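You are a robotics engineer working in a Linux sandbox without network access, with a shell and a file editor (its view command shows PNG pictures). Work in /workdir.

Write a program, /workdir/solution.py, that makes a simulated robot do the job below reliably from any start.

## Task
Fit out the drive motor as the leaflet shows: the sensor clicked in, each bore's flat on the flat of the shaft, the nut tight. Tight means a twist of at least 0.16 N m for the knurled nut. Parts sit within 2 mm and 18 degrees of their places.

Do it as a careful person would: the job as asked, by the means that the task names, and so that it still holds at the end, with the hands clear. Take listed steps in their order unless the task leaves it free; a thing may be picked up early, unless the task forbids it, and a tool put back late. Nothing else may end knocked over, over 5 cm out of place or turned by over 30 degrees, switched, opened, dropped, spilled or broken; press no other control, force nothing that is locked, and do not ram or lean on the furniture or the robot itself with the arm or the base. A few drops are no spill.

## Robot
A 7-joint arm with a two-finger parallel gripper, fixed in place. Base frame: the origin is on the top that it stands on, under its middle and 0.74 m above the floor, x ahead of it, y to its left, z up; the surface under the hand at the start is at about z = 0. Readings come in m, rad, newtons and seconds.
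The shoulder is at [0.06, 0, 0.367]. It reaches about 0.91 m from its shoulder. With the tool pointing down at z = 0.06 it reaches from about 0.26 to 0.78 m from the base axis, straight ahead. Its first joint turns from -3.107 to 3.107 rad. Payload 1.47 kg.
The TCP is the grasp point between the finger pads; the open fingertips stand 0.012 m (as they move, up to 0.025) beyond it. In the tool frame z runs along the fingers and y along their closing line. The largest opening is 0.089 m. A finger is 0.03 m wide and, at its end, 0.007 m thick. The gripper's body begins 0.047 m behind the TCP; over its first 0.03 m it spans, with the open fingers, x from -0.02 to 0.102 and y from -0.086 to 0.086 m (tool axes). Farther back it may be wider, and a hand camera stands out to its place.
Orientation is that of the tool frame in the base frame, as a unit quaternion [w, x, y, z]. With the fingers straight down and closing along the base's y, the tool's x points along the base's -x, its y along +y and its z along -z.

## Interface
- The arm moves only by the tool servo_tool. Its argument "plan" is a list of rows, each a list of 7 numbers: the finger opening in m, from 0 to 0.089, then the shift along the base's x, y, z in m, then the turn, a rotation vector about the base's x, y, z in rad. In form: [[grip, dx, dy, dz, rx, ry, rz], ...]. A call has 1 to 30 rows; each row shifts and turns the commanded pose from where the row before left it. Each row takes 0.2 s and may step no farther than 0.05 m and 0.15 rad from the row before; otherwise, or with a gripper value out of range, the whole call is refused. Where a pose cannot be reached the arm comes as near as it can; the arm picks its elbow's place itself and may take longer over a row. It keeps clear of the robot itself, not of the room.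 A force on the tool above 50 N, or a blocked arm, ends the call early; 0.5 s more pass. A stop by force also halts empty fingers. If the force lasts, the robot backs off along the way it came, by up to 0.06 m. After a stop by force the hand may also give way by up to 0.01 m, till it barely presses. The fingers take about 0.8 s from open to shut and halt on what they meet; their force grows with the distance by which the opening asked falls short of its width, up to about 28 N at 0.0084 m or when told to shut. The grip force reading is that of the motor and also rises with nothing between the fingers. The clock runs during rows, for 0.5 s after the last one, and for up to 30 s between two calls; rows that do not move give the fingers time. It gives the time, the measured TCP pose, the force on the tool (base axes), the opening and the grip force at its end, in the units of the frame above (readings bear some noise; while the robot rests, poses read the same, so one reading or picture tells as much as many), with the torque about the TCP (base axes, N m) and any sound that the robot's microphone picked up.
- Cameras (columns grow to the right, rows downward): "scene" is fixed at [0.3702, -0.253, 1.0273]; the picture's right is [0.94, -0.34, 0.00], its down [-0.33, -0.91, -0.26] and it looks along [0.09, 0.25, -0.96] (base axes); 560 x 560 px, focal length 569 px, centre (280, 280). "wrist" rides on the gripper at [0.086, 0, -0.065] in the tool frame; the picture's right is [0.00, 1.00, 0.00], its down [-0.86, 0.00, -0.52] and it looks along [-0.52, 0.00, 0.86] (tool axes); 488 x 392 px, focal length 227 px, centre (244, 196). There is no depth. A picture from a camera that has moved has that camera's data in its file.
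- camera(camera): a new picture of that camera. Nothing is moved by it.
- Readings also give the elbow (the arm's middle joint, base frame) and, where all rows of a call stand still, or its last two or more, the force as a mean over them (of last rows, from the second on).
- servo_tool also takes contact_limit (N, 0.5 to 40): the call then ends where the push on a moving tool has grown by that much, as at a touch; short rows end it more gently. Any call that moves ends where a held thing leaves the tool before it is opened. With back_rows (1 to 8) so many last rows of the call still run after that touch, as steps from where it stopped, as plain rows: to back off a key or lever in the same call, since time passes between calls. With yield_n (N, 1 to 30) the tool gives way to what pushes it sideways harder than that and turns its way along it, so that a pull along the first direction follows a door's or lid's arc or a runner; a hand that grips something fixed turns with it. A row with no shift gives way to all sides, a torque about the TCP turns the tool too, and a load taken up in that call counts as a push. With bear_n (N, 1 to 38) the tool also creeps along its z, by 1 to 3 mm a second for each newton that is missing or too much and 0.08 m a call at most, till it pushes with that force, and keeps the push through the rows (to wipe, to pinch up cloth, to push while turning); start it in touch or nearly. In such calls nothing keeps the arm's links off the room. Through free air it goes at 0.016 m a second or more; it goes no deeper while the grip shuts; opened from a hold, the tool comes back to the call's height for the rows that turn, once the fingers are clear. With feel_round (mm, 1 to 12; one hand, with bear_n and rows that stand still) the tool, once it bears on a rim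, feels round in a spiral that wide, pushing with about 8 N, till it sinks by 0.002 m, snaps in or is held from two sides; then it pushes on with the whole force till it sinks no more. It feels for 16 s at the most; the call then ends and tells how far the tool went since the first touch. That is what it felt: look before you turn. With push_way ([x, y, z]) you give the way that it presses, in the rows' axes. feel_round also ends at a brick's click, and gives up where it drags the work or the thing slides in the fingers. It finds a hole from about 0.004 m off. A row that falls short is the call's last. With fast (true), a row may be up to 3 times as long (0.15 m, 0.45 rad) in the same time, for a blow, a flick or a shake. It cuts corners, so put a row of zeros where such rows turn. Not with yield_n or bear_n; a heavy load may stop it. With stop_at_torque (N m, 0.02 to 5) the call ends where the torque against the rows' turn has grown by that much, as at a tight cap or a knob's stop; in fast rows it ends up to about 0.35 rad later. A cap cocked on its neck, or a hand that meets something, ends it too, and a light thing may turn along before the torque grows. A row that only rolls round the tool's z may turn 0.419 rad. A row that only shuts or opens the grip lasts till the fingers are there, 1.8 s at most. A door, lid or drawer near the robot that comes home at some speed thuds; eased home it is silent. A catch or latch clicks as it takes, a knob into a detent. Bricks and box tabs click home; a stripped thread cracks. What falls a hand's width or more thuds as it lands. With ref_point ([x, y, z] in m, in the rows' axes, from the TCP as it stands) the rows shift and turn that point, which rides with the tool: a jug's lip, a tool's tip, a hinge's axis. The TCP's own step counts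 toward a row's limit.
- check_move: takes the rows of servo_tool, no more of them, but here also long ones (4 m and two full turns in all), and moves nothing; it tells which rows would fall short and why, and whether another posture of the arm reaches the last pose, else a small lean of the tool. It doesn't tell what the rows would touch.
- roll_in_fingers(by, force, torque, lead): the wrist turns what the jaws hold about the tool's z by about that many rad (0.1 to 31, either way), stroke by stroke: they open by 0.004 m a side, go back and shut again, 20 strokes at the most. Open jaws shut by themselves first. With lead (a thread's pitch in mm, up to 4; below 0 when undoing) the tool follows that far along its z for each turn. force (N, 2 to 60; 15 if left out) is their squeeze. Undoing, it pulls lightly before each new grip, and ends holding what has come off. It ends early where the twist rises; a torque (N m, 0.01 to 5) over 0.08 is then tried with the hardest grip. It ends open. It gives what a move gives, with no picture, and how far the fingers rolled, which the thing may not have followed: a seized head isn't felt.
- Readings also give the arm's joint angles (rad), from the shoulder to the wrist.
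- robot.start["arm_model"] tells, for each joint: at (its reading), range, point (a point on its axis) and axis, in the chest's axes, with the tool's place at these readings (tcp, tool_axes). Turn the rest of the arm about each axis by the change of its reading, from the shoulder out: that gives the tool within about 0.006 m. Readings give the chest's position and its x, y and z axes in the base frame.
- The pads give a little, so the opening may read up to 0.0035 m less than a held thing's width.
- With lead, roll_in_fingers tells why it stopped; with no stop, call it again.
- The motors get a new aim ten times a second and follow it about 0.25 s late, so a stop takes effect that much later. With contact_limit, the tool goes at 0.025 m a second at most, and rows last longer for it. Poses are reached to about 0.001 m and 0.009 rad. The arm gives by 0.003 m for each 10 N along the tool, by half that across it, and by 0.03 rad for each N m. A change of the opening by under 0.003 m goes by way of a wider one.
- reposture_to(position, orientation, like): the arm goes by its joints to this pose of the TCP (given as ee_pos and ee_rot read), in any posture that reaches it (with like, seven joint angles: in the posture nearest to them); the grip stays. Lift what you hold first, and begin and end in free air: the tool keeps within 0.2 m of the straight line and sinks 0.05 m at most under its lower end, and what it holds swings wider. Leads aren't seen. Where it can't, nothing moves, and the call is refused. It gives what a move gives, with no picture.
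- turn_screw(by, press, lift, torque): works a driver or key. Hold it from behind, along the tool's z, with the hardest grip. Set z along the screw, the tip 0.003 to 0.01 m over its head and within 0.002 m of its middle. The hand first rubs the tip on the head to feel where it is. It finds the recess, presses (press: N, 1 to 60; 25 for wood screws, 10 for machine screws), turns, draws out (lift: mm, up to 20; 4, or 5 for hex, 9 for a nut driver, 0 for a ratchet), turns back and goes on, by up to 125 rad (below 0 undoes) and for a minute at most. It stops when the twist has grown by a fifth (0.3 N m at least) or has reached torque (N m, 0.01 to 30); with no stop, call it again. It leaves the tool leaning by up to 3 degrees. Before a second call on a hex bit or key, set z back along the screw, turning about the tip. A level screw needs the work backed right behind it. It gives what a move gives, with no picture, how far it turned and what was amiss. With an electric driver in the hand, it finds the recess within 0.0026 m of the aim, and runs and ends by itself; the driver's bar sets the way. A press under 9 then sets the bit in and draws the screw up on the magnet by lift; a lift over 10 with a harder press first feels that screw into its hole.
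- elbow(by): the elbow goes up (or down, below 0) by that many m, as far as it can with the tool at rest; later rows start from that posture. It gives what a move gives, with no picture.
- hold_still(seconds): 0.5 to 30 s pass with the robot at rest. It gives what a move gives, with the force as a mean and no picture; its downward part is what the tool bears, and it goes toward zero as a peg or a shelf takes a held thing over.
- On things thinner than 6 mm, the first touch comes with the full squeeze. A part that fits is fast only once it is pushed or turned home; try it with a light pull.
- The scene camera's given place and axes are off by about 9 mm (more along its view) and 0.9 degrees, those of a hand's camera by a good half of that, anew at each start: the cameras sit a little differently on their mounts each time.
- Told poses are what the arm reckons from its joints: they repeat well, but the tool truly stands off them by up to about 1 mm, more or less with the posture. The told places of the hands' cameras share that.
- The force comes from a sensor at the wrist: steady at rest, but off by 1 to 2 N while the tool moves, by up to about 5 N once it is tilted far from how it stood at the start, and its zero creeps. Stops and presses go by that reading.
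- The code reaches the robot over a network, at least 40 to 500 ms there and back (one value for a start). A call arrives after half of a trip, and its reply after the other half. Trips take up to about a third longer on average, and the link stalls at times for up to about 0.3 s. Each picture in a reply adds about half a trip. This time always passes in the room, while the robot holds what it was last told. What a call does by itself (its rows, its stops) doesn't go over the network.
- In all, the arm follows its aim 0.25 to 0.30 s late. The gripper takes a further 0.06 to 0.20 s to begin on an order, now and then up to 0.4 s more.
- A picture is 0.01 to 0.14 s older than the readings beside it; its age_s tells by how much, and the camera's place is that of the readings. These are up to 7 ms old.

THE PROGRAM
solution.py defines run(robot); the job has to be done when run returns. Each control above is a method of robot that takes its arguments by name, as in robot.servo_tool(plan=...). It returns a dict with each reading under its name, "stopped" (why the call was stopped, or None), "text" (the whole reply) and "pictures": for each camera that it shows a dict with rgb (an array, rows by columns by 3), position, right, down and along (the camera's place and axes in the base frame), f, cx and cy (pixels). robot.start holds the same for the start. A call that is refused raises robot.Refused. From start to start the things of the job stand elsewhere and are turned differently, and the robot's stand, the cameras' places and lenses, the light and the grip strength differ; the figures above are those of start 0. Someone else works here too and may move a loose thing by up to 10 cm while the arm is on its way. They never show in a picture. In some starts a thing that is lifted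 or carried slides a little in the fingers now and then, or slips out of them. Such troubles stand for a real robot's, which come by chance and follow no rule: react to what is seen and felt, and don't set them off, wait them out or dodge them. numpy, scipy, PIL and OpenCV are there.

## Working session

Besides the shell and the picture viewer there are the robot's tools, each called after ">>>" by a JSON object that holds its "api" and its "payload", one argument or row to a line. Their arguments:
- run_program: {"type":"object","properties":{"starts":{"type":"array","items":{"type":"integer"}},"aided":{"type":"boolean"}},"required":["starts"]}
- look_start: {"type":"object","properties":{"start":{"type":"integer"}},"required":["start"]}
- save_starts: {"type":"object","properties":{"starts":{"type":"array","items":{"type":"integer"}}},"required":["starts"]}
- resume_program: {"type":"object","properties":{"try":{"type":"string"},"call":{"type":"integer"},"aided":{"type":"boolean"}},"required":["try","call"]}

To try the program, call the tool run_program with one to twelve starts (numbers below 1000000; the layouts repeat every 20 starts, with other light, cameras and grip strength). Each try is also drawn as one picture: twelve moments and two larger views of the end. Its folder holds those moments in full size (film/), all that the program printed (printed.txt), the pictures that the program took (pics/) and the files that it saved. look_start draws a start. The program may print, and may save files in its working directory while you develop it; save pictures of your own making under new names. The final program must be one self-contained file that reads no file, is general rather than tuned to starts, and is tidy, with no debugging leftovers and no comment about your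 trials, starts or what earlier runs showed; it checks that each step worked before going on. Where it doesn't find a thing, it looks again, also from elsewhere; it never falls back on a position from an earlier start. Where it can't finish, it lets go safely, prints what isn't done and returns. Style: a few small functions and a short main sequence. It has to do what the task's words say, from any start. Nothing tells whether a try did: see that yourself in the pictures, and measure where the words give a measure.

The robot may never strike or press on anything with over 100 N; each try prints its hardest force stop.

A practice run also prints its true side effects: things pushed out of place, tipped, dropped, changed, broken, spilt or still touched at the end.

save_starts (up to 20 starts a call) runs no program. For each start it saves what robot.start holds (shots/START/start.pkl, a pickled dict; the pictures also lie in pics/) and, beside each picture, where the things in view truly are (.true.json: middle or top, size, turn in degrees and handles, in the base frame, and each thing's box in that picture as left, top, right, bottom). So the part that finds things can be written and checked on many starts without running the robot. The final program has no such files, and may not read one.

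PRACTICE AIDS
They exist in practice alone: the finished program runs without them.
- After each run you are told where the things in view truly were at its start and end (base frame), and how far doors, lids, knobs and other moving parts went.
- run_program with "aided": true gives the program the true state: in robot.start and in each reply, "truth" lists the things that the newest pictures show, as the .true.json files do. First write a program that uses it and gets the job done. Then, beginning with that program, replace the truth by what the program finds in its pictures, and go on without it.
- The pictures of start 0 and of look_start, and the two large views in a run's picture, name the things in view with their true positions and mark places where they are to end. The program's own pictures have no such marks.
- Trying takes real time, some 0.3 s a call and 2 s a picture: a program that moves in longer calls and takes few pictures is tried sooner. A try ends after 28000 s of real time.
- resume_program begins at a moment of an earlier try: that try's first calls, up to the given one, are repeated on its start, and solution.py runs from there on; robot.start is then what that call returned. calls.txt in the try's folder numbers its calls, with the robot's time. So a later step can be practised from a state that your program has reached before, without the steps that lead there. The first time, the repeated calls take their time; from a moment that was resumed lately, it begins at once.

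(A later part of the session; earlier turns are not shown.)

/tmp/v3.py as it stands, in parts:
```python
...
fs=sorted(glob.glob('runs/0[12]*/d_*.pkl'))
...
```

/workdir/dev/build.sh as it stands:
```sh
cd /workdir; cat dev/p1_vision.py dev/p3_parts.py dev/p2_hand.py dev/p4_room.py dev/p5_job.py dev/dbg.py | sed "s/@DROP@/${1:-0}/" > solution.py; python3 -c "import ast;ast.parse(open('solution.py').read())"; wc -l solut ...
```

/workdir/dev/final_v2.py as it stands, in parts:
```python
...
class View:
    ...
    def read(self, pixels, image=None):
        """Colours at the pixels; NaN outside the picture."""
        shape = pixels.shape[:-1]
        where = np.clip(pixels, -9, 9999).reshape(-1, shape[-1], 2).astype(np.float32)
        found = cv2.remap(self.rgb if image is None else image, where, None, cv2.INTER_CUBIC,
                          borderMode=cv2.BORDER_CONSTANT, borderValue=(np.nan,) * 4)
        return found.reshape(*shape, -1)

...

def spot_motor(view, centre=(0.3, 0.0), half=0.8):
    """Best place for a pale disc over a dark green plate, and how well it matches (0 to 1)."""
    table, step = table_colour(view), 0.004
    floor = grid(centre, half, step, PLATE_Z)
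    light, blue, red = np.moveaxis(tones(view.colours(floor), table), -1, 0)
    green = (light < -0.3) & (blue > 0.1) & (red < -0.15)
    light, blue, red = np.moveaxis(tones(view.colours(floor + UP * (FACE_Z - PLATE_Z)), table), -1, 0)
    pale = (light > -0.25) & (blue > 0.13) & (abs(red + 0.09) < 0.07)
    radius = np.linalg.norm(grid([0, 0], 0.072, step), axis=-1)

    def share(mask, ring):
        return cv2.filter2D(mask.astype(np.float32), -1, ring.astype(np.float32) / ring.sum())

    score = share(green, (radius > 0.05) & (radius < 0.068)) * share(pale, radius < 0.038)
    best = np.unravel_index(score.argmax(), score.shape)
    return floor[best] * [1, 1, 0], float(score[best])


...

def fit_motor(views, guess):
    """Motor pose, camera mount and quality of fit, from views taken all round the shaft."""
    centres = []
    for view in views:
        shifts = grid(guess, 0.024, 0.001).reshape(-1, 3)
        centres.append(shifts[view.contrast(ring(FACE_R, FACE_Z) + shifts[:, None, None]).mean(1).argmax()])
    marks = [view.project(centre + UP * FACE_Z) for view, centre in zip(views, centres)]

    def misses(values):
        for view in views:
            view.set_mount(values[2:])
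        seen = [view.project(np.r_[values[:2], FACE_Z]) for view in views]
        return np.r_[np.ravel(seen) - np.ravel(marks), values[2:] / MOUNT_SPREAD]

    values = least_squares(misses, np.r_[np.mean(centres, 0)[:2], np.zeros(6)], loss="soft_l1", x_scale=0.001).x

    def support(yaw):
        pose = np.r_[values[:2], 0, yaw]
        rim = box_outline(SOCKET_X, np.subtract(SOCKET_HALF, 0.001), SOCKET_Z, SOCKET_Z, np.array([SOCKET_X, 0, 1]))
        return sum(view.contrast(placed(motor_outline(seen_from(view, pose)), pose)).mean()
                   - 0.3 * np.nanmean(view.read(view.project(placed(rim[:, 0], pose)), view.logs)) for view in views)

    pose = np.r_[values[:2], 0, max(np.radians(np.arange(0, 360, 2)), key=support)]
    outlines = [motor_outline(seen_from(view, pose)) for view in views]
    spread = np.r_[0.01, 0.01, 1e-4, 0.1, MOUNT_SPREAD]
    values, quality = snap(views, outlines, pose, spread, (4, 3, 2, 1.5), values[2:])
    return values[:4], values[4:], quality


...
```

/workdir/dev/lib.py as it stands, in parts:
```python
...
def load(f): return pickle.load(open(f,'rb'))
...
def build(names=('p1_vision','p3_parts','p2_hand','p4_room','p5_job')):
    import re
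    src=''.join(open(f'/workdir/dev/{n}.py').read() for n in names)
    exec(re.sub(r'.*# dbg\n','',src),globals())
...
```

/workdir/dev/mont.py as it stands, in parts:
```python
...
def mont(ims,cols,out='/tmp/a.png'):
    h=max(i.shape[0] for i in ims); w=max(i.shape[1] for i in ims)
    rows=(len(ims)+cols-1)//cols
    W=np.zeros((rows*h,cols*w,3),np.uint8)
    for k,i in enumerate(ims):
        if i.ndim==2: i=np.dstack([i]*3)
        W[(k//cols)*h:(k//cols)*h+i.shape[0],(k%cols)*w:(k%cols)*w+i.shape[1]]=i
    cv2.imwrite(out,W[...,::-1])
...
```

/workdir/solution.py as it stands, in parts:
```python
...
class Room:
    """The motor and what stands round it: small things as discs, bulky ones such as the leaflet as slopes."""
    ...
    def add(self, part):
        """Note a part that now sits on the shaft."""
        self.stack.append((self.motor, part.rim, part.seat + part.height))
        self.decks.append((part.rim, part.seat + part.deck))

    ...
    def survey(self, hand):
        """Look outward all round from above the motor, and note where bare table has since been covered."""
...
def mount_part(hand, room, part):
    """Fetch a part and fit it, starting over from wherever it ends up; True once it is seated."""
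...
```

View /tmp/a.png

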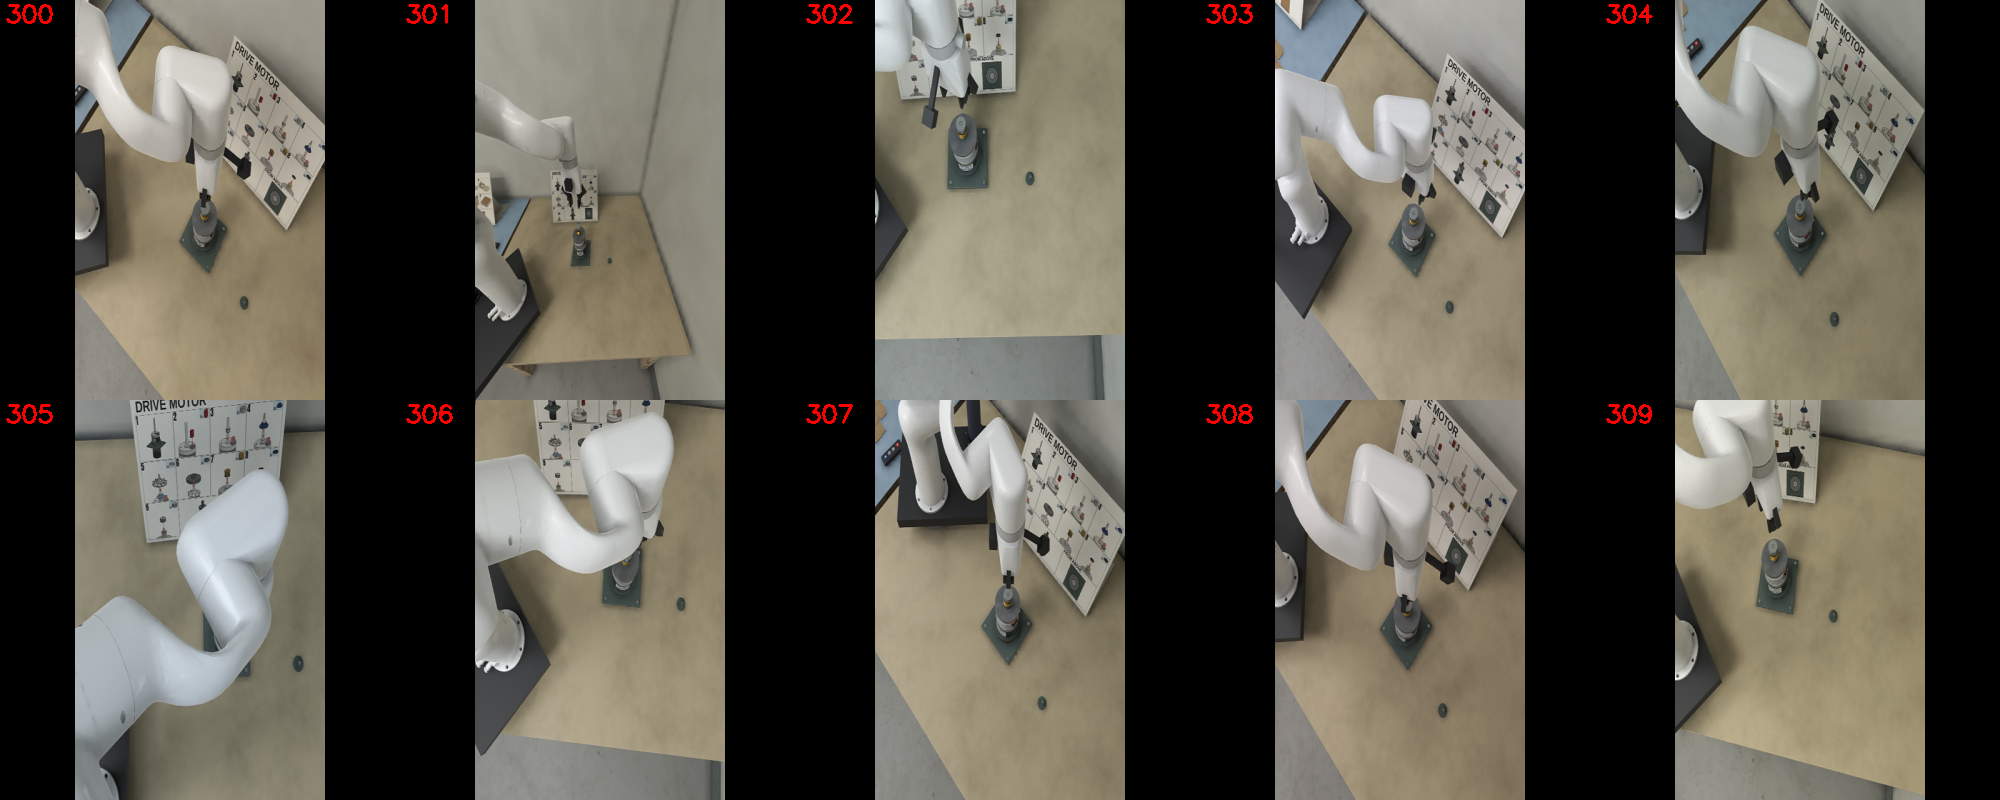

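>>> {"api": "run_program", "payload": {
  "starts": [310,311,312,313,314,315,316,317,318,319]
}}

```text
start 310: the program ran to its end; ended at 470 s after 198 calls; force stops 0; side effects: none; picture: runs/052_start310/film.png
truly, at the start (base frame, m): shaft spacer middle [0.435, -0.029, 0.005], turned -6.0 degrees; magnet disc middle [0.67, -0.314, 0.007], turned -112.0 degrees; cooling fan middle [0.514, -0.481, 0.01], turned 77.0 degrees; iron flywheel middle [0.28, -0.02, 0.012], turned -35.0 degrees; belt pulley middle [0.403, 0.033, 0.01], turned -53.0 degrees; thrust washer middle [0.58, -0.396, 0.014], turned -45.0 degrees; speed sensor middle [0.564, -0.304, 0.012], turned 99.0 degrees; knurled nut middle [0.284, -0.148, 0.007], turned -103.0 degrees; motor leaflet middle [0.618, 0.065, 0.133], turned -50.0 degrees
truly, at the end (base frame, m): iron flywheel middle [0.46, -0.205, 0.143], turned -42.0 degrees; belt pulley middle [0.46, -0.205, 0.165], turned -45.0 degrees; knurled nut middle [0.46, -0.205, 0.187], turned -97.0 degrees; motor leaflet middle [0.618, 0.065, 0.133], turned -50.0 degrees
All parts are on and the nut is tight.

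start 311: the program ran to its end; ended at 511 s after 239 calls; force stops 0; side effects: none; picture: runs/052_start311/film.png
truly, at the start (base frame, m): shaft spacer middle [0.321, 0.445, 0.005], turned -150.0 degrees; magnet disc middle [0.305, 0.653, 0.007], turned 120.0 degrees; cooling fan middle [0.384, 0.372, 0.01], turned 117.0 degrees; iron flywheel middle [0.16, 0.272, 0.012], turned 75.0 degrees; belt pulley middle [0.025, 0.395, 0.01], turned 19.0 degrees; thrust washer middle [0.361, 0.615, 0.014], turned 45.0 degrees; speed sensor middle [0.255, 0.445, 0.012], turned 81.0 degrees; knurled nut middle [0.023, 0.516, 0.007], turned -178.0 degrees
truly, at the end (base frame, m): cooling fan middle [0.17, 0.495, 0.121], turned 44.0 degrees; iron flywheel middle [0.17, 0.495, 0.143], turned 46.0 degrees; belt pulley middle [0.17, 0.495, 0.165], turned 46.0 degrees; thrust washer middle [0.17, 0.495, 0.177], turned 37.0 degrees; speed sensor middle [0.192, 0.517, 0.097], turned 45.0 degrees; knurled nut middle [0.17, 0.495, 0.187], turned 135.0 degrees; motor leaflet middle [-0.05, 0.703, 0.133], turned 38.0 degrees
All parts are on and the nut is tight.

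start 312: the program ran to its end; ended at 454 s after 196 calls; force stops 0; side effects: none; picture: runs/052_start312/film.png
truly, at the start (base frame, m): shaft spacer middle [0.373, 0.188, 0.005], turned 146.0 degrees; magnet disc middle [0.67, -0.351, 0.007], turned 120.0 degrees; cooling fan middle [0.699, -0.157, 0.01], turned -65.0 degrees; iron flywheel middle [0.299, 0.258, 0.012], turned 15.0 degrees; belt pulley middle [0.332, 0.114, 0.01], turned -109.0 degrees; thrust washer middle [0.58, -0.255, 0.014], turned -45.0 degrees; speed sensor middle [0.378, -0.216, 0.012], turned 119.0 degrees; knurled nut middle [0.636, -0.081, 0.007], turned 60.0 degrees; motor leaflet middle [0.685, 0.145, 0.133], turned -40.0 degrees
truly, at the end (base frame, m): iron flywheel middle [0.46, -0.064, 0.143], turned -44.0 degrees; belt pulley middle [0.46, -0.064, 0.165], turned -44.0 degrees; knurled nut middle [0.46, -0.064, 0.187], turned 60.0 degrees; motor leaflet middle [0.685, 0.145, 0.133], turned -40.0 degrees
All parts are on and the nut is tight.

start 313: the program ran to its end; ended at 691 s after 397 calls; force stops 0; side effects: none; picture: runs/052_start313/film.png
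truly, at the start (base frame, m): shaft spacer middle [0.634, -0.148, 0.005], turned -24.0 degrees; magnet disc middle [0.701, -0.308, 0.007], turned 148.0 degrees; cooling fan middle [0.714, -0.115, 0.01], turned -131.0 degrees; iron flywheel middle [0.407, 0.04, 0.012], turned 140.0 degrees; belt pulley middle [0.346, -0.171, 0.01], turned 79.0 degrees; thrust washer middle [0.615, -0.29, 0.014], turned -45.0 degrees; speed sensor middle [0.527, -0.262, 0.012], turned -173.0 degrees; knurled nut middle [0.311, 0.086, 0.007], turned -96.0 degrees
truly, at the end (base frame, m): cooling fan middle [0.495, -0.099, 0.121], turned -43.0 degrees; iron flywheel middle [0.495, -0.099, 0.143], turned -44.0 degrees; belt pulley middle [0.519, -0.394, 0.014], turned 61.0 degrees; thrust washer middle [0.616, -0.29, 0.014], turned -41.0 degrees; speed sensor middle [0.517, -0.121, 0.097], turned 135.0 degrees; knurled nut middle [0.311, 0.086, 0.007], turned -96.0 degrees
Not fitted: belt pulley, thrust washer, knurled nut

start 314: the program ran to its end; ended at 618 s after 282 calls; force stops 0; side effects: none; picture: runs/052_start314/film.png
truly, at the start (base frame, m): shaft spacer middle [0.231, 0.662, 0.005], turned -130.0 degrees; magnet disc middle [0.299, 0.169, 0.007], turned 85.0 degrees; cooling fan middle [0.111, 0.349, 0.01], turned -98.0 degrees; iron flywheel middle [0.388, 0.677, 0.012], turned -17.0 degrees; belt pulley middle [0.389, 0.278, 0.01], turned 95.0 degrees; thrust washer middle [0.23, 0.16, 0.014], turned -90.0 degrees; speed sensor middle [0.424, 0.456, 0.012], turned 52.0 degrees; knurled nut middle [0.331, 0.521, 0.007], turned 105.0 degrees; motor leaflet middle [0.605, 0.355, 0.133], turned -90.0 degrees
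truly, at the end (base frame, m): cooling fan middle [0.28, 0.38, 0.121], turned -91.0 degrees; iron flywheel middle [0.28, 0.38, 0.143], turned -91.0 degrees; belt pulley middle [0.28, 0.38, 0.165], turned -88.0 degrees; knurled nut middle [0.28, 0.38, 0.187], turned -180.0 degrees; motor leaflet middle [0.605, 0.355, 0.133], turned -90.0 degrees
All parts are on and the nut is tight.

start 315: the program ran to its end; ended at 540 s after 192 calls; force stops 0; side effects: none; picture: runs/052_start315/film.png
truly, at the start (base frame, m): shaft spacer middle [0.365, 0.154, 0.005], turned -141.0 degrees; magnet disc middle [0.494, -0.357, 0.007], turned 146.0 degrees; cooling fan middle [0.684, -0.177, 0.01], turned -114.0 degrees; iron flywheel middle [0.3, -0.189, 0.012], turned -1.0 degrees; belt pulley middle [0.315, 0.008, 0.01], turned 169.0 degrees; thrust washer middle [0.544, -0.29, 0.014], turned -45.0 degrees; speed sensor middle [0.436, 0.069, 0.012], turned -110.0 degrees; knurled nut middle [0.505, 0.001, 0.007], turned 118.0 degrees; motor leaflet middle [0.656, 0.143, 0.133], turned -44.0 degrees
truly, at the end (base frame, m): cooling fan middle [0.425, -0.099, 0.121], turned -45.0 degrees; iron flywheel middle [0.424, -0.099, 0.143], turned -47.0 degrees; belt pulley middle [0.425, -0.099, 0.165], turned -45.0 degrees; speed sensor middle [0.446, -0.121, 0.097], turned 135.0 degrees; knurled nut middle [0.424, -0.099, 0.187], turned 95.0 degrees; motor leaflet middle [0.656, 0.143, 0.133], turned -44.0 degrees
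All parts are on and the nut is tight.

start 316: the program ran to its end; ended at 451 s after 195 calls; force stops 0; side effects: none; picture: runs/052_start316/film.png
truly, at the start (base frame, m): shaft spacer middle [0.21, 0.199, 0.005], turned -166.0 degrees; magnet disc middle [0.462, -0.175, 0.007], turned -39.0 degrees; cooling fan middle [0.556, 0.021, 0.01], turned 170.0 degrees; iron flywheel middle [0.336, 0.168, 0.012], turned 89.0 degrees; belt pulley middle [0.48, 0.133, 0.01], turned 2.0 degrees; thrust washer middle [0.544, -0.219, 0.014], turned -45.0 degrees; speed sensor middle [0.436, -0.315, 0.012], turned 32.0 degrees; knurled nut middle [0.312, 0.022, 0.007], turned 57.0 degrees; motor leaflet middle [0.644, 0.185, 0.133], turned -46.0 degrees
truly, at the end (base frame, m): cooling fan middle [0.424, -0.029, 0.121], turned -45.0 degrees; iron flywheel middle [0.424, -0.028, 0.143], turned -44.0 degrees; belt pulley middle [0.425, -0.028, 0.165], turned -46.0 degrees; thrust washer middle [0.425, -0.028, 0.177], turned -68.0 degrees; speed sensor middle [0.446, -0.05, 0.097], turned -46.0 degrees; knurled nut middle [0.424, -0.028, 0.187], turned 116.0 degrees; motor leaflet middle [0.644, 0.185, 0.133], turned -46.0 degrees
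All parts are on and the nut is tight.

start 317: the program ran to its end; ended at 471 s after 198 calls; force stops 0; side effects: none; picture: runs/052_start317/film.png
truly, at the start (base frame, m): shaft spacer middle [0.293, -0.194, 0.005], turned 60.0 degrees; magnet disc middle [0.492, -0.314, 0.007], turned 0.0 degrees; cooling fan middle [0.598, -0.43, 0.01], turned 56.0 degrees; iron flywheel middle [0.398, 0.026, 0.012], turned 42.0 degrees; belt pulley middle [0.406, -0.363, 0.01], turned -130.0 degrees; thrust washer middle [0.544, -0.361, 0.014], turned -45.0 degrees; speed sensor middle [0.635, -0.291, 0.012], turned -168.0 degrees; knurled nut middle [0.322, -0.128, 0.007], turned 119.0 degrees; motor leaflet middle [0.662, 0.019, 0.133], turned -48.0 degrees
truly, at the end (base frame, m): cooling fan middle [0.425, -0.17, 0.121], turned -44.0 degrees; iron flywheel middle [0.424, -0.17, 0.143], turned -46.0 degrees; belt pulley middle [0.424, -0.17, 0.165], turned -44.0 degrees; knurled nut middle [0.424, -0.17, 0.187], turned 160.0 degrees; motor leaflet middle [0.662, 0.019, 0.133], turned -48.0 degrees
All parts are on and the nut is tight.

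start 318: the program ran to its end; ended at 487 s after 222 calls; force stops 0; side effects: none; picture: runs/052_start318/film.png
truly, at the start (base frame, m): shaft spacer middle [0.604, -0.154, 0.005], turned -85.0 degrees; magnet disc middle [0.548, 0.01, 0.007], turned 82.0 degrees; cooling fan middle [0.73, -0.173, 0.01], turned 122.0 degrees; iron flywheel middle [0.251, 0.073, 0.012], turned 29.0 degrees; belt pulley middle [0.309, 0.19, 0.01], turned 9.0 degrees; thrust washer middle [0.544, -0.29, 0.014], turned -45.0 degrees; speed sensor middle [0.375, 0.004, 0.012], turned 170.0 degrees; knurled nut middle [0.292, -0.019, 0.007], turned 150.0 degrees; motor leaflet middle [0.598, 0.194, 0.133], turned -46.0 degrees
truly, at the end (base frame, m): iron flywheel middle [0.424, -0.099, 0.143], turned -44.0 degrees; belt pulley middle [0.424, -0.099, 0.165], turned -44.0 degrees; knurled nut middle [0.424, -0.099, 0.187], turned 139.0 degrees; motor leaflet middle [0.598, 0.194, 0.133], turned -46.0 degrees
All parts are on and the nut is tight.

start 319: the program ran to its end; ended at 492 s after 218 calls; force stops 0; side effects: none; picture: runs/052_start319/film.png
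truly, at the start (base frame, m): shaft spacer middle [0.386, 0.038, 0.005], turned 111.0 degrees; magnet disc middle [0.689, -0.323, 0.007], turned -99.0 degrees; cooling fan middle [0.608, -0.09, 0.01], turned -144.0 degrees; iron flywheel middle [0.26, 0.018, 0.012], turned -55.0 degrees; belt pulley middle [0.317, 0.102, 0.01], turned -158.0 degrees; thrust washer middle [0.58, -0.255, 0.014], turned -45.0 degrees; speed sensor middle [0.58, -0.199, 0.012], turned 62.0 degrees; knurled nut middle [0.329, -0.162, 0.007], turned 70.0 degrees; motor leaflet middle [0.727, 0.077, 0.133], turned -48.0 degrees
truly, at the end (base frame, m): iron flywheel middle [0.459, -0.064, 0.143], turned -47.0 degrees; belt pulley middle [0.46, -0.063, 0.165], turned -45.0 degrees; knurled nut middle [0.46, -0.064, 0.187], turned 76.0 degrees; motor leaflet middle [0.727, 0.077, 0.133], turned -48.0 degrees
All parts are on and the nut is tight.
```

```bash
cd /workdir; cmp solution.py dev/final_v2.py && echo same; for d in runs/052_*; do echo $d pics $(ls $d/pics/*.png | wc -l) repost $(grep -c reposture $d/calls.txt) roll $(grep -c roll_in $d/calls.txt); done; cat dev/mont.py; ls runs/052_start313/pics | head -6; grep -n "camera\|repost" runs/052_start313/calls.txt | awk '{print $1,$2,$4}' | sed 's/^[0-9]*://' | tr '\n' ';' | cut -c1-3000
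```

```text
same
runs/052_start310 pics 47 repost 10 roll 3
runs/052_start311 pics 55 repost 12 roll 3
runs/052_start312 pics 47 repost 10 roll 3
runs/052_start313 pics 70 repost 21 roll 0
runs/052_start314 pics 68 repost 15 roll 3
runs/052_start315 pics 47 repost 10 roll 3
runs/052_start316 pics 47 repost 10 roll 3
runs/052_start317 pics 47 repost 10 roll 3
runs/052_start318 pics 54 repost 11 roll 3
runs/052_start319 pics 53 repost 11 roll 3
import sys,pickle,numpy as np,cv2
def mont(ims,cols,out='/tmp/a.png'):
    h=max(i.shape[0] for i in ims); w=max(i.shape[1] for i in ims)
    rows=(len(ims)+cols-1)//cols
    W=np.zeros((rows*h,cols*w,3),np.uint8)
    for k,i in enumerate(ims):
        if i.ndim==2: i=np.dstack([i]*3)
        W[(k//cols)*h:(k//cols)*h+i.shape[0],(k%cols)*w:(k%cols)*w+i.shape[1]]=i
    cv2.imwrite(out,W[...,::-1])
def crop(im,u,v,r,s):
    M=np.array([[s,0,-(u-r)*s],[0,s,-(v-r)*s]],float)
    return cv2.warpAffine(np.asarray(im),M,(int(2*r*s),int(2*r*s)),flags=cv2.INTER_CUBIC)
if __name__=='__main__':
    cols=int(sys.argv[1]); s=float(sys.argv[2])
    ims=[]
    for f in sys.argv[3:]:
        im=np.asarray(pickle.load(open(f,'rb'))['pic']['rgb']) if f.endswith('pkl') else cv2.imread(f)[...,::-1]
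        ims.append(cv2.resize(im,None,fx=s,fy=s,interpolation=cv2.INTER_CUBIC))
    mont(ims,cols)
000_scene.json
000_scene.png
000_wrist.json
000_wrist.png
002_scene.json
002_scene.png
2 0.9 camera;3 1.1 camera;4 4.8 reposture_to;5 4.9 camera;7 10.1 camera;9 14.1 camera;11 18.2 camera;13 22.2 camera;15 25.8 reposture_to;17 27.5 camera;19 30.5 camera;21 33.5 camera;23 36.6 camera;25 39.6 camera;27 42.6 camera;29 45.7 reposture_to;33 52.0 camera;37 60.8 camera;44 73.3 reposture_to;46 78.7 camera;48 81.7 camera;50 84.7 camera;52 87.7 camera;54 90.8 camera;56 93.8 camera;60 102.0 camera;64 110.8 camera;68 116.3 camera;72 122.4 camera;81 136.0 reposture_to;85 141.7 camera;89 146.9 camera;92 150.9 camera;98 161.5 camera;100 165.2 reposture_to;104 170.1 camera;108 175.2 camera;111 183.5 camera;117 194.1 camera;119 197.8 reposture_to;124 209.2 camera;128 214.3 camera;131 220.1 camera;137 230.9 camera;139 233.7 reposture_to;143 238.3 camera;147 243.6 camera;150 252.2 camera;156 262.2 camera;158 265.0 reposture_to;162 270.7 camera;166 275.9 camera;173 294.2 camera;177 298.6 camera;181 304.3 camera;183 307.7 reposture_to;187 312.5 camera;193 324.3 camera;199 334.1 camera;208 352.0 reposture_to;212 356.9 camera;214 362.8 reposture_to;216 368.3 camera;218 371.4 camera;220 374.4 camera;222 377.4 camera;224 380.4 camera;226 383.4 camera;232 395.5 camera;247 426.3 reposture_to;251 430.8 camera;263 454.4 reposture_to;267 459.2 camera;279 481.2 reposture_to;283 485.7 camera;295 508.3 reposture_to;299 513.0 camera;311 535.3 reposture_to;315 540.1 camera;321 551.6 reposture_to;325 556.6 camera;337 578.7 reposture_to;341 583.4 camera;353 606.1 reposture_to;357 610.8 camera;364 628.3 camera;370 642.6 camera;382 665.5 reposture_to;386 669.8 camera;
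```

View /workdir/runs/052_start313/film.png

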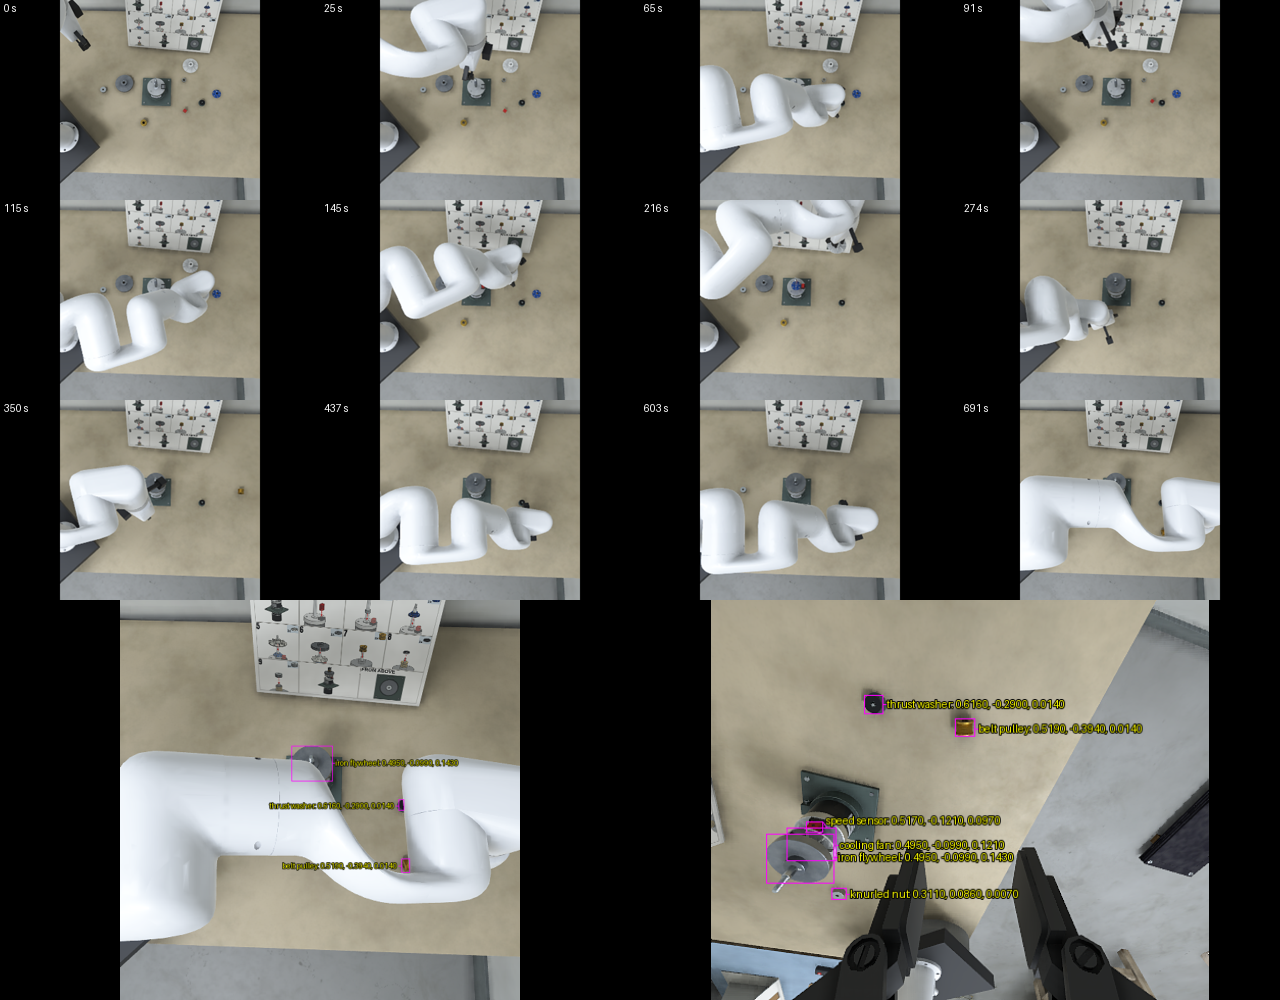

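```bash
cd /workdir; cat > dev/pm.py <<'E'
import sys,glob,cv2,os
sys.path.insert(0,'/workdir/dev')
from mont import mont
run,a,b=sys.argv[1],int(sys.argv[2]),int(sys.argv[3]); s=float(sys.argv[4]) if len(sys.argv)>4 else 0.7
cols=int(sys.argv[5]) if len(sys.argv)>5 else 5
ims=[]
for f in sorted(glob.glob(run+'/pics/*wrist.png')):
    n=int(os.path.basename(f)[:3])
    if a<=n<=b:
        im=cv2.resize(cv2.imread(f)[...,::-1].copy(),None,fx=s,fy=s,interpolation=cv2.INTER_AREA)
        cv2.putText(im,str(n),(5,22),0,0.8,(255,0,0),2); ims.append(im)
mont(ims,cols)
E
ls runs/052_start313/pics/*.png | sed 's/.*\///;s/_wrist.png//' | tr '\n' ' '; python3 dev/pm.py runs/052_start313 160 215
```

```text
000_scene.png 000 002_scene.png 003 005 008 010 013 015 020 023 025 028 030 033 040 045 057 059 062 064 067 069 075 080 085 090 105 110 113 120 127 131 135 142 150 154 158 165 171 176 179 186 192 197 205 209 213 220 226 233 247 251 254 256 258 260 262 269 289 306 323 340 357 368 385 402 409 416 432 
```

View /tmp/a.png

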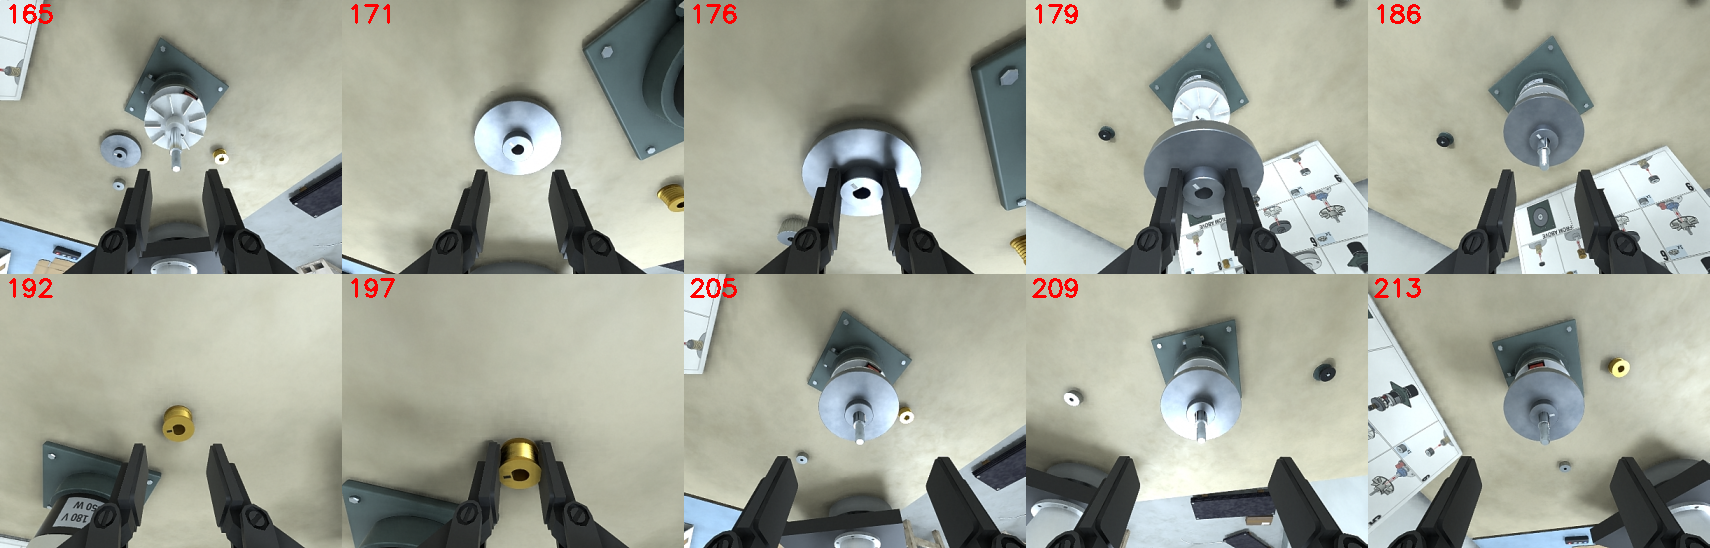

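```bash
cd /workdir; python3 dev/pm.py runs/052_start313 214 440 0.75 5
```

```text
(no output)
```

View /tmp/a.png

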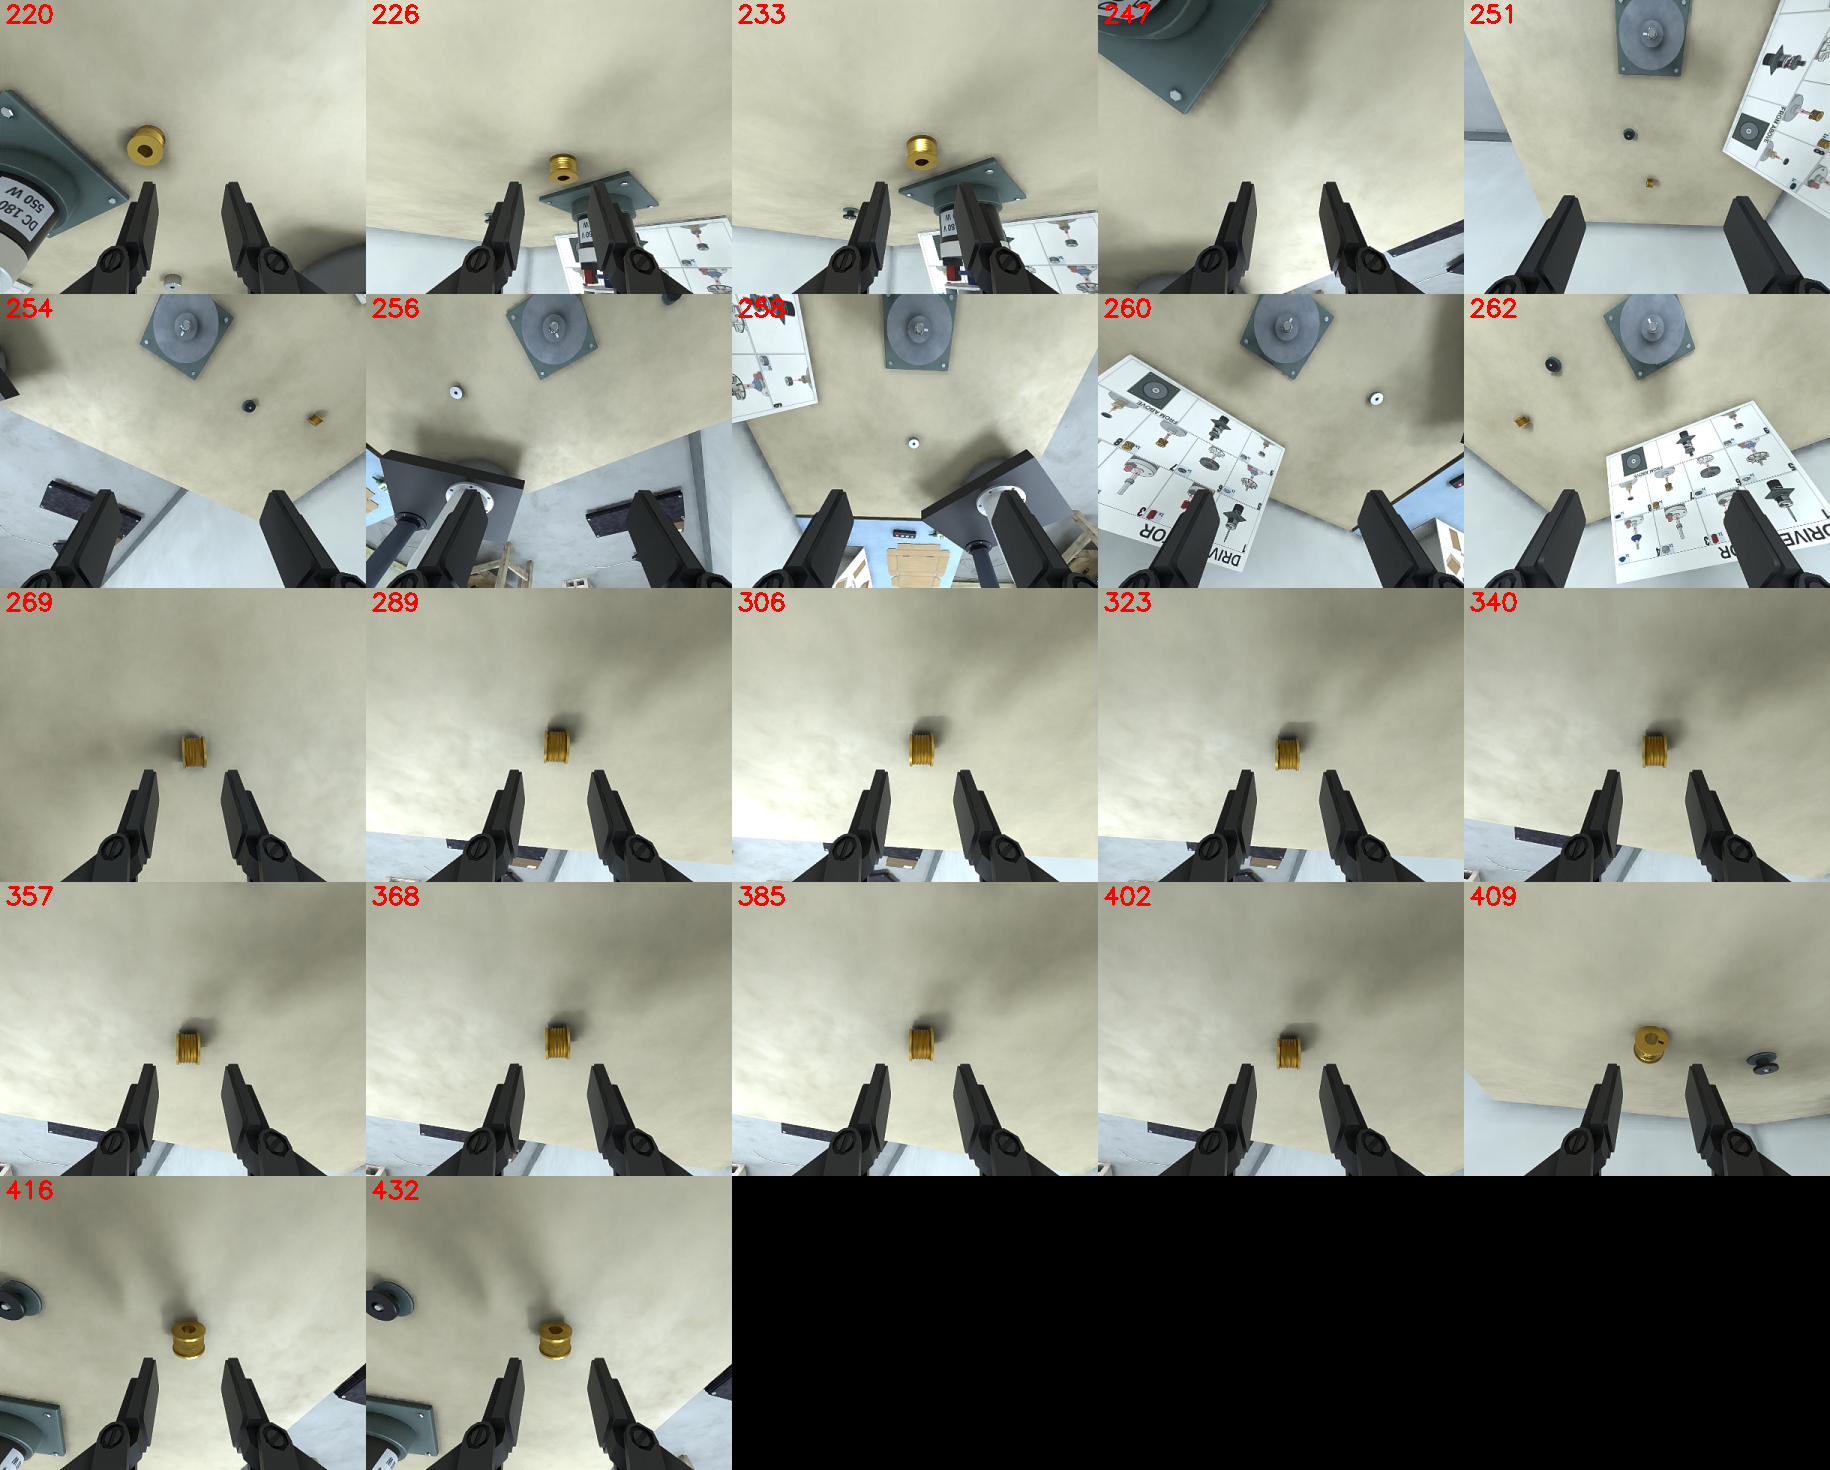

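```bash
cd /workdir; sh dev/build.sh xxxxx-xx; sed -n 244,252p runs/052_start313/calls.txt
```

```text
1155 solution.py
244 421.2 s servo_tool
245 422.4 s servo_tool
246 424.4 s servo_tool
247 426.3 s reposture_to
248 427.4 s servo_tool
249 428.6 s servo_tool
250 430.7 s servo_tool
251 430.8 s camera
252 433.4 s servo_tool
```

>>> {"api": "resume_program", "payload": {
  "try": "052_start313",
  "call": 263,
  "aided": true
}}

```text
start 313: the program crashed; ended at 491 s after 23 calls; force stops 0; side effects: none; picture: runs/053_start313/film.png
truly, at the start (base frame, m): shaft spacer middle [0.634, -0.148, 0.005], turned -24.0 degrees; magnet disc middle [0.701, -0.308, 0.007], turned 148.0 degrees; cooling fan middle [0.714, -0.115, 0.01], turned -131.0 degrees; iron flywheel middle [0.407, 0.04, 0.012], turned 140.0 degrees; belt pulley middle [0.346, -0.171, 0.01], turned 79.0 degrees; thrust washer middle [0.615, -0.29, 0.014], turned -45.0 degrees; speed sensor middle [0.527, -0.262, 0.012], turned -173.0 degrees; knurled nut middle [0.311, 0.086, 0.007], turned -96.0 degrees
truly, at the end (base frame, m): cooling fan middle [0.495, -0.099, 0.121], turned -43.0 degrees; iron flywheel middle [0.495, -0.099, 0.143], turned -44.0 degrees; belt pulley middle [0.526, -0.39, 0.014], turned 51.0 degrees; thrust washer middle [0.616, -0.29, 0.014], turned -41.0 degrees; knurled nut middle [0.311, 0.086, 0.007], turned -96.0 degrees
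Traceback (most recent call last):
  File "solution.py", line 1069, in run
    fit_out(hand, left)
    ~~~~~~~^^^^^^^^^^^^
  File "solution.py", line 1138, in fit_out
    room=Room(find_motor(hand)); room.survey(hand)
  File "solution.py", line 629, in __init__
    self.floor, self.depth, self.bare_at_first = grid(motor, 0.7, 0.005), None, None
                                                 ~~~~^^^^^^^^^^^^^^^^^^^
  File "solution.py", line 50, in grid
    x, y = np.meshgrid(centre[0] + ticks, centre[1] + ticks, indexing="ij")
                       ~~~~~~^^^
TypeError: 'NoneType' object is not subscriptable
```

```bash
cd /workdir; cat runs/052_start313/pics/008_wrist.json | head -c 600; echo; cat > dev/refit.py <<'E'
"""Practice only: refit motor and mount from a clean run's first pictures, for resuming in debug builds."""
import sys,glob,json,cv2,pickle,os,numpy as np
src=open('/workdir/dev/final_v2.py').read(); G={}; exec(src,G)
def pic(f):
    j=json.load(open(f.replace('.png','.json'))); j['rgb']=cv2.imread(f)[...,::-1].copy(); return j
run=sys.argv[1]; fs=sorted(glob.glob(run+'/pics/*wrist.png'))
guess,score=G['spot_motor'](G['View'](pic(fs[2])))
motor,mount,q=G['fit_motor']([G['View'](pic(f)) for f in fs[3:7]],guess)
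print(fs[2:7],motor,mount,q); pickle.dump((motor,mount,int(sys.argv[2])),open('/workdir/dev/known.pkl','wb'))
E
python3 dev/refit.py runs/052_start313 5
```

```text
{"position": [0.4146, -0.149, 0.3458], "right": [-0.5189, 0.8548, -0.0002], "down": [0.7336, 0.4454, 0.5133], "along": [0.4388, 0.2662, -0.8583], "f": 226.9, "cx": 244.0, "cy": 196.0, "age_s": 0.051}
['runs/052_start313/pics/005_wrist.png', 'runs/052_start313/pics/008_wrist.png', 'runs/052_start313/pics/010_wrist.png', 'runs/052_start313/pics/013_wrist.png', 'runs/052_start313/pics/015_wrist.png'] [ 4.96082531e-01 -9.97515465e-02  3.07941317e-06  5.50524012e+00] [ 5.02829029e-05 -7.46120572e-03 -5.85142319e-03 -4.28625098e-03
 -5.85375850e-03  5.12785616e-03] 0.8286189683860233
```

```bash
cd /workdir; cat > dev/resume.sh <<'E'
# usage: resume.sh RUN NPARTS_DONE [LAST]  -> debug build that goes on from there with a known motor
cd /workdir; sh dev/build.sh 0; python3 dev/refit.py $1 $2 >/dev/null
python3 - "${3:-8}" >> solution.py <<'P'
import pickle,sys
m,mt,n=pickle.load(open('/workdir/dev/known.pkl','rb'))
print(f'''
def fit_out(hand,left):
    hand.mount=np.array({mt.tolist()}); room=Room(np.array({m.tolist()}))
    for p in PARTS[1:{n}]: room.add(p)
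    del left[:{n}]; del left[{int(sys.argv[1])-n}:]
    room.survey(hand)
    while left and mount_part(hand, room, left[0]): left.pop(0)
''')
P
E
sh dev/resume.sh runs/052_start313 5 6; tail -9 solution.py
```

```text
1155 solution.py
Hand.note=_n

def fit_out(hand,left):
    hand.mount=np.array([5.0282902892019414e-05, -0.00746120572494901, -0.005851423185145442, -0.004286250983463552, -0.005853758502163757, 0.0051278561626164594]); room=Room(np.array([0.4960825309990538, -0.09975154650116516, 3.0794131654179077e-06, 5.505240119714293]))
    for p in PARTS[1:5]: room.add(p)
    del left[:5]; del left[1:]
    room.survey(hand)
    while left and mount_part(hand, room, left[0]): left.pop(0)
```

>>> {"api": "resume_program", "payload": {
  "try": "052_start313",
  "call": 263,
  "aided": true
}}

```text
start 313: the program ran to its end; ended at 618 s after 102 calls; force stops 0; side effects: none; picture: runs/054_start313/film.png
truly, at the start (base frame, m): shaft spacer middle [0.634, -0.148, 0.005], turned -24.0 degrees; magnet disc middle [0.701, -0.308, 0.007], turned 148.0 degrees; cooling fan middle [0.714, -0.115, 0.01], turned -131.0 degrees; iron flywheel middle [0.407, 0.04, 0.012], turned 140.0 degrees; belt pulley middle [0.346, -0.171, 0.01], turned 79.0 degrees; thrust washer middle [0.615, -0.29, 0.014], turned -45.0 degrees; speed sensor middle [0.527, -0.262, 0.012], turned -173.0 degrees; knurled nut middle [0.311, 0.086, 0.007], turned -96.0 degrees
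truly, at the end (base frame, m): iron flywheel middle [0.495, -0.099, 0.143], turned -44.0 degrees; belt pulley middle [0.495, -0.099, 0.165], turned -40.0 degrees; thrust washer middle [0.616, -0.29, 0.014], turned -41.0 degrees; knurled nut middle [0.311, 0.086, 0.007], turned -96.0 degrees; motor leaflet middle [0.767, 0.088, 0.133], turned -49.0 degrees
All parts are on and the nut is tight.
```

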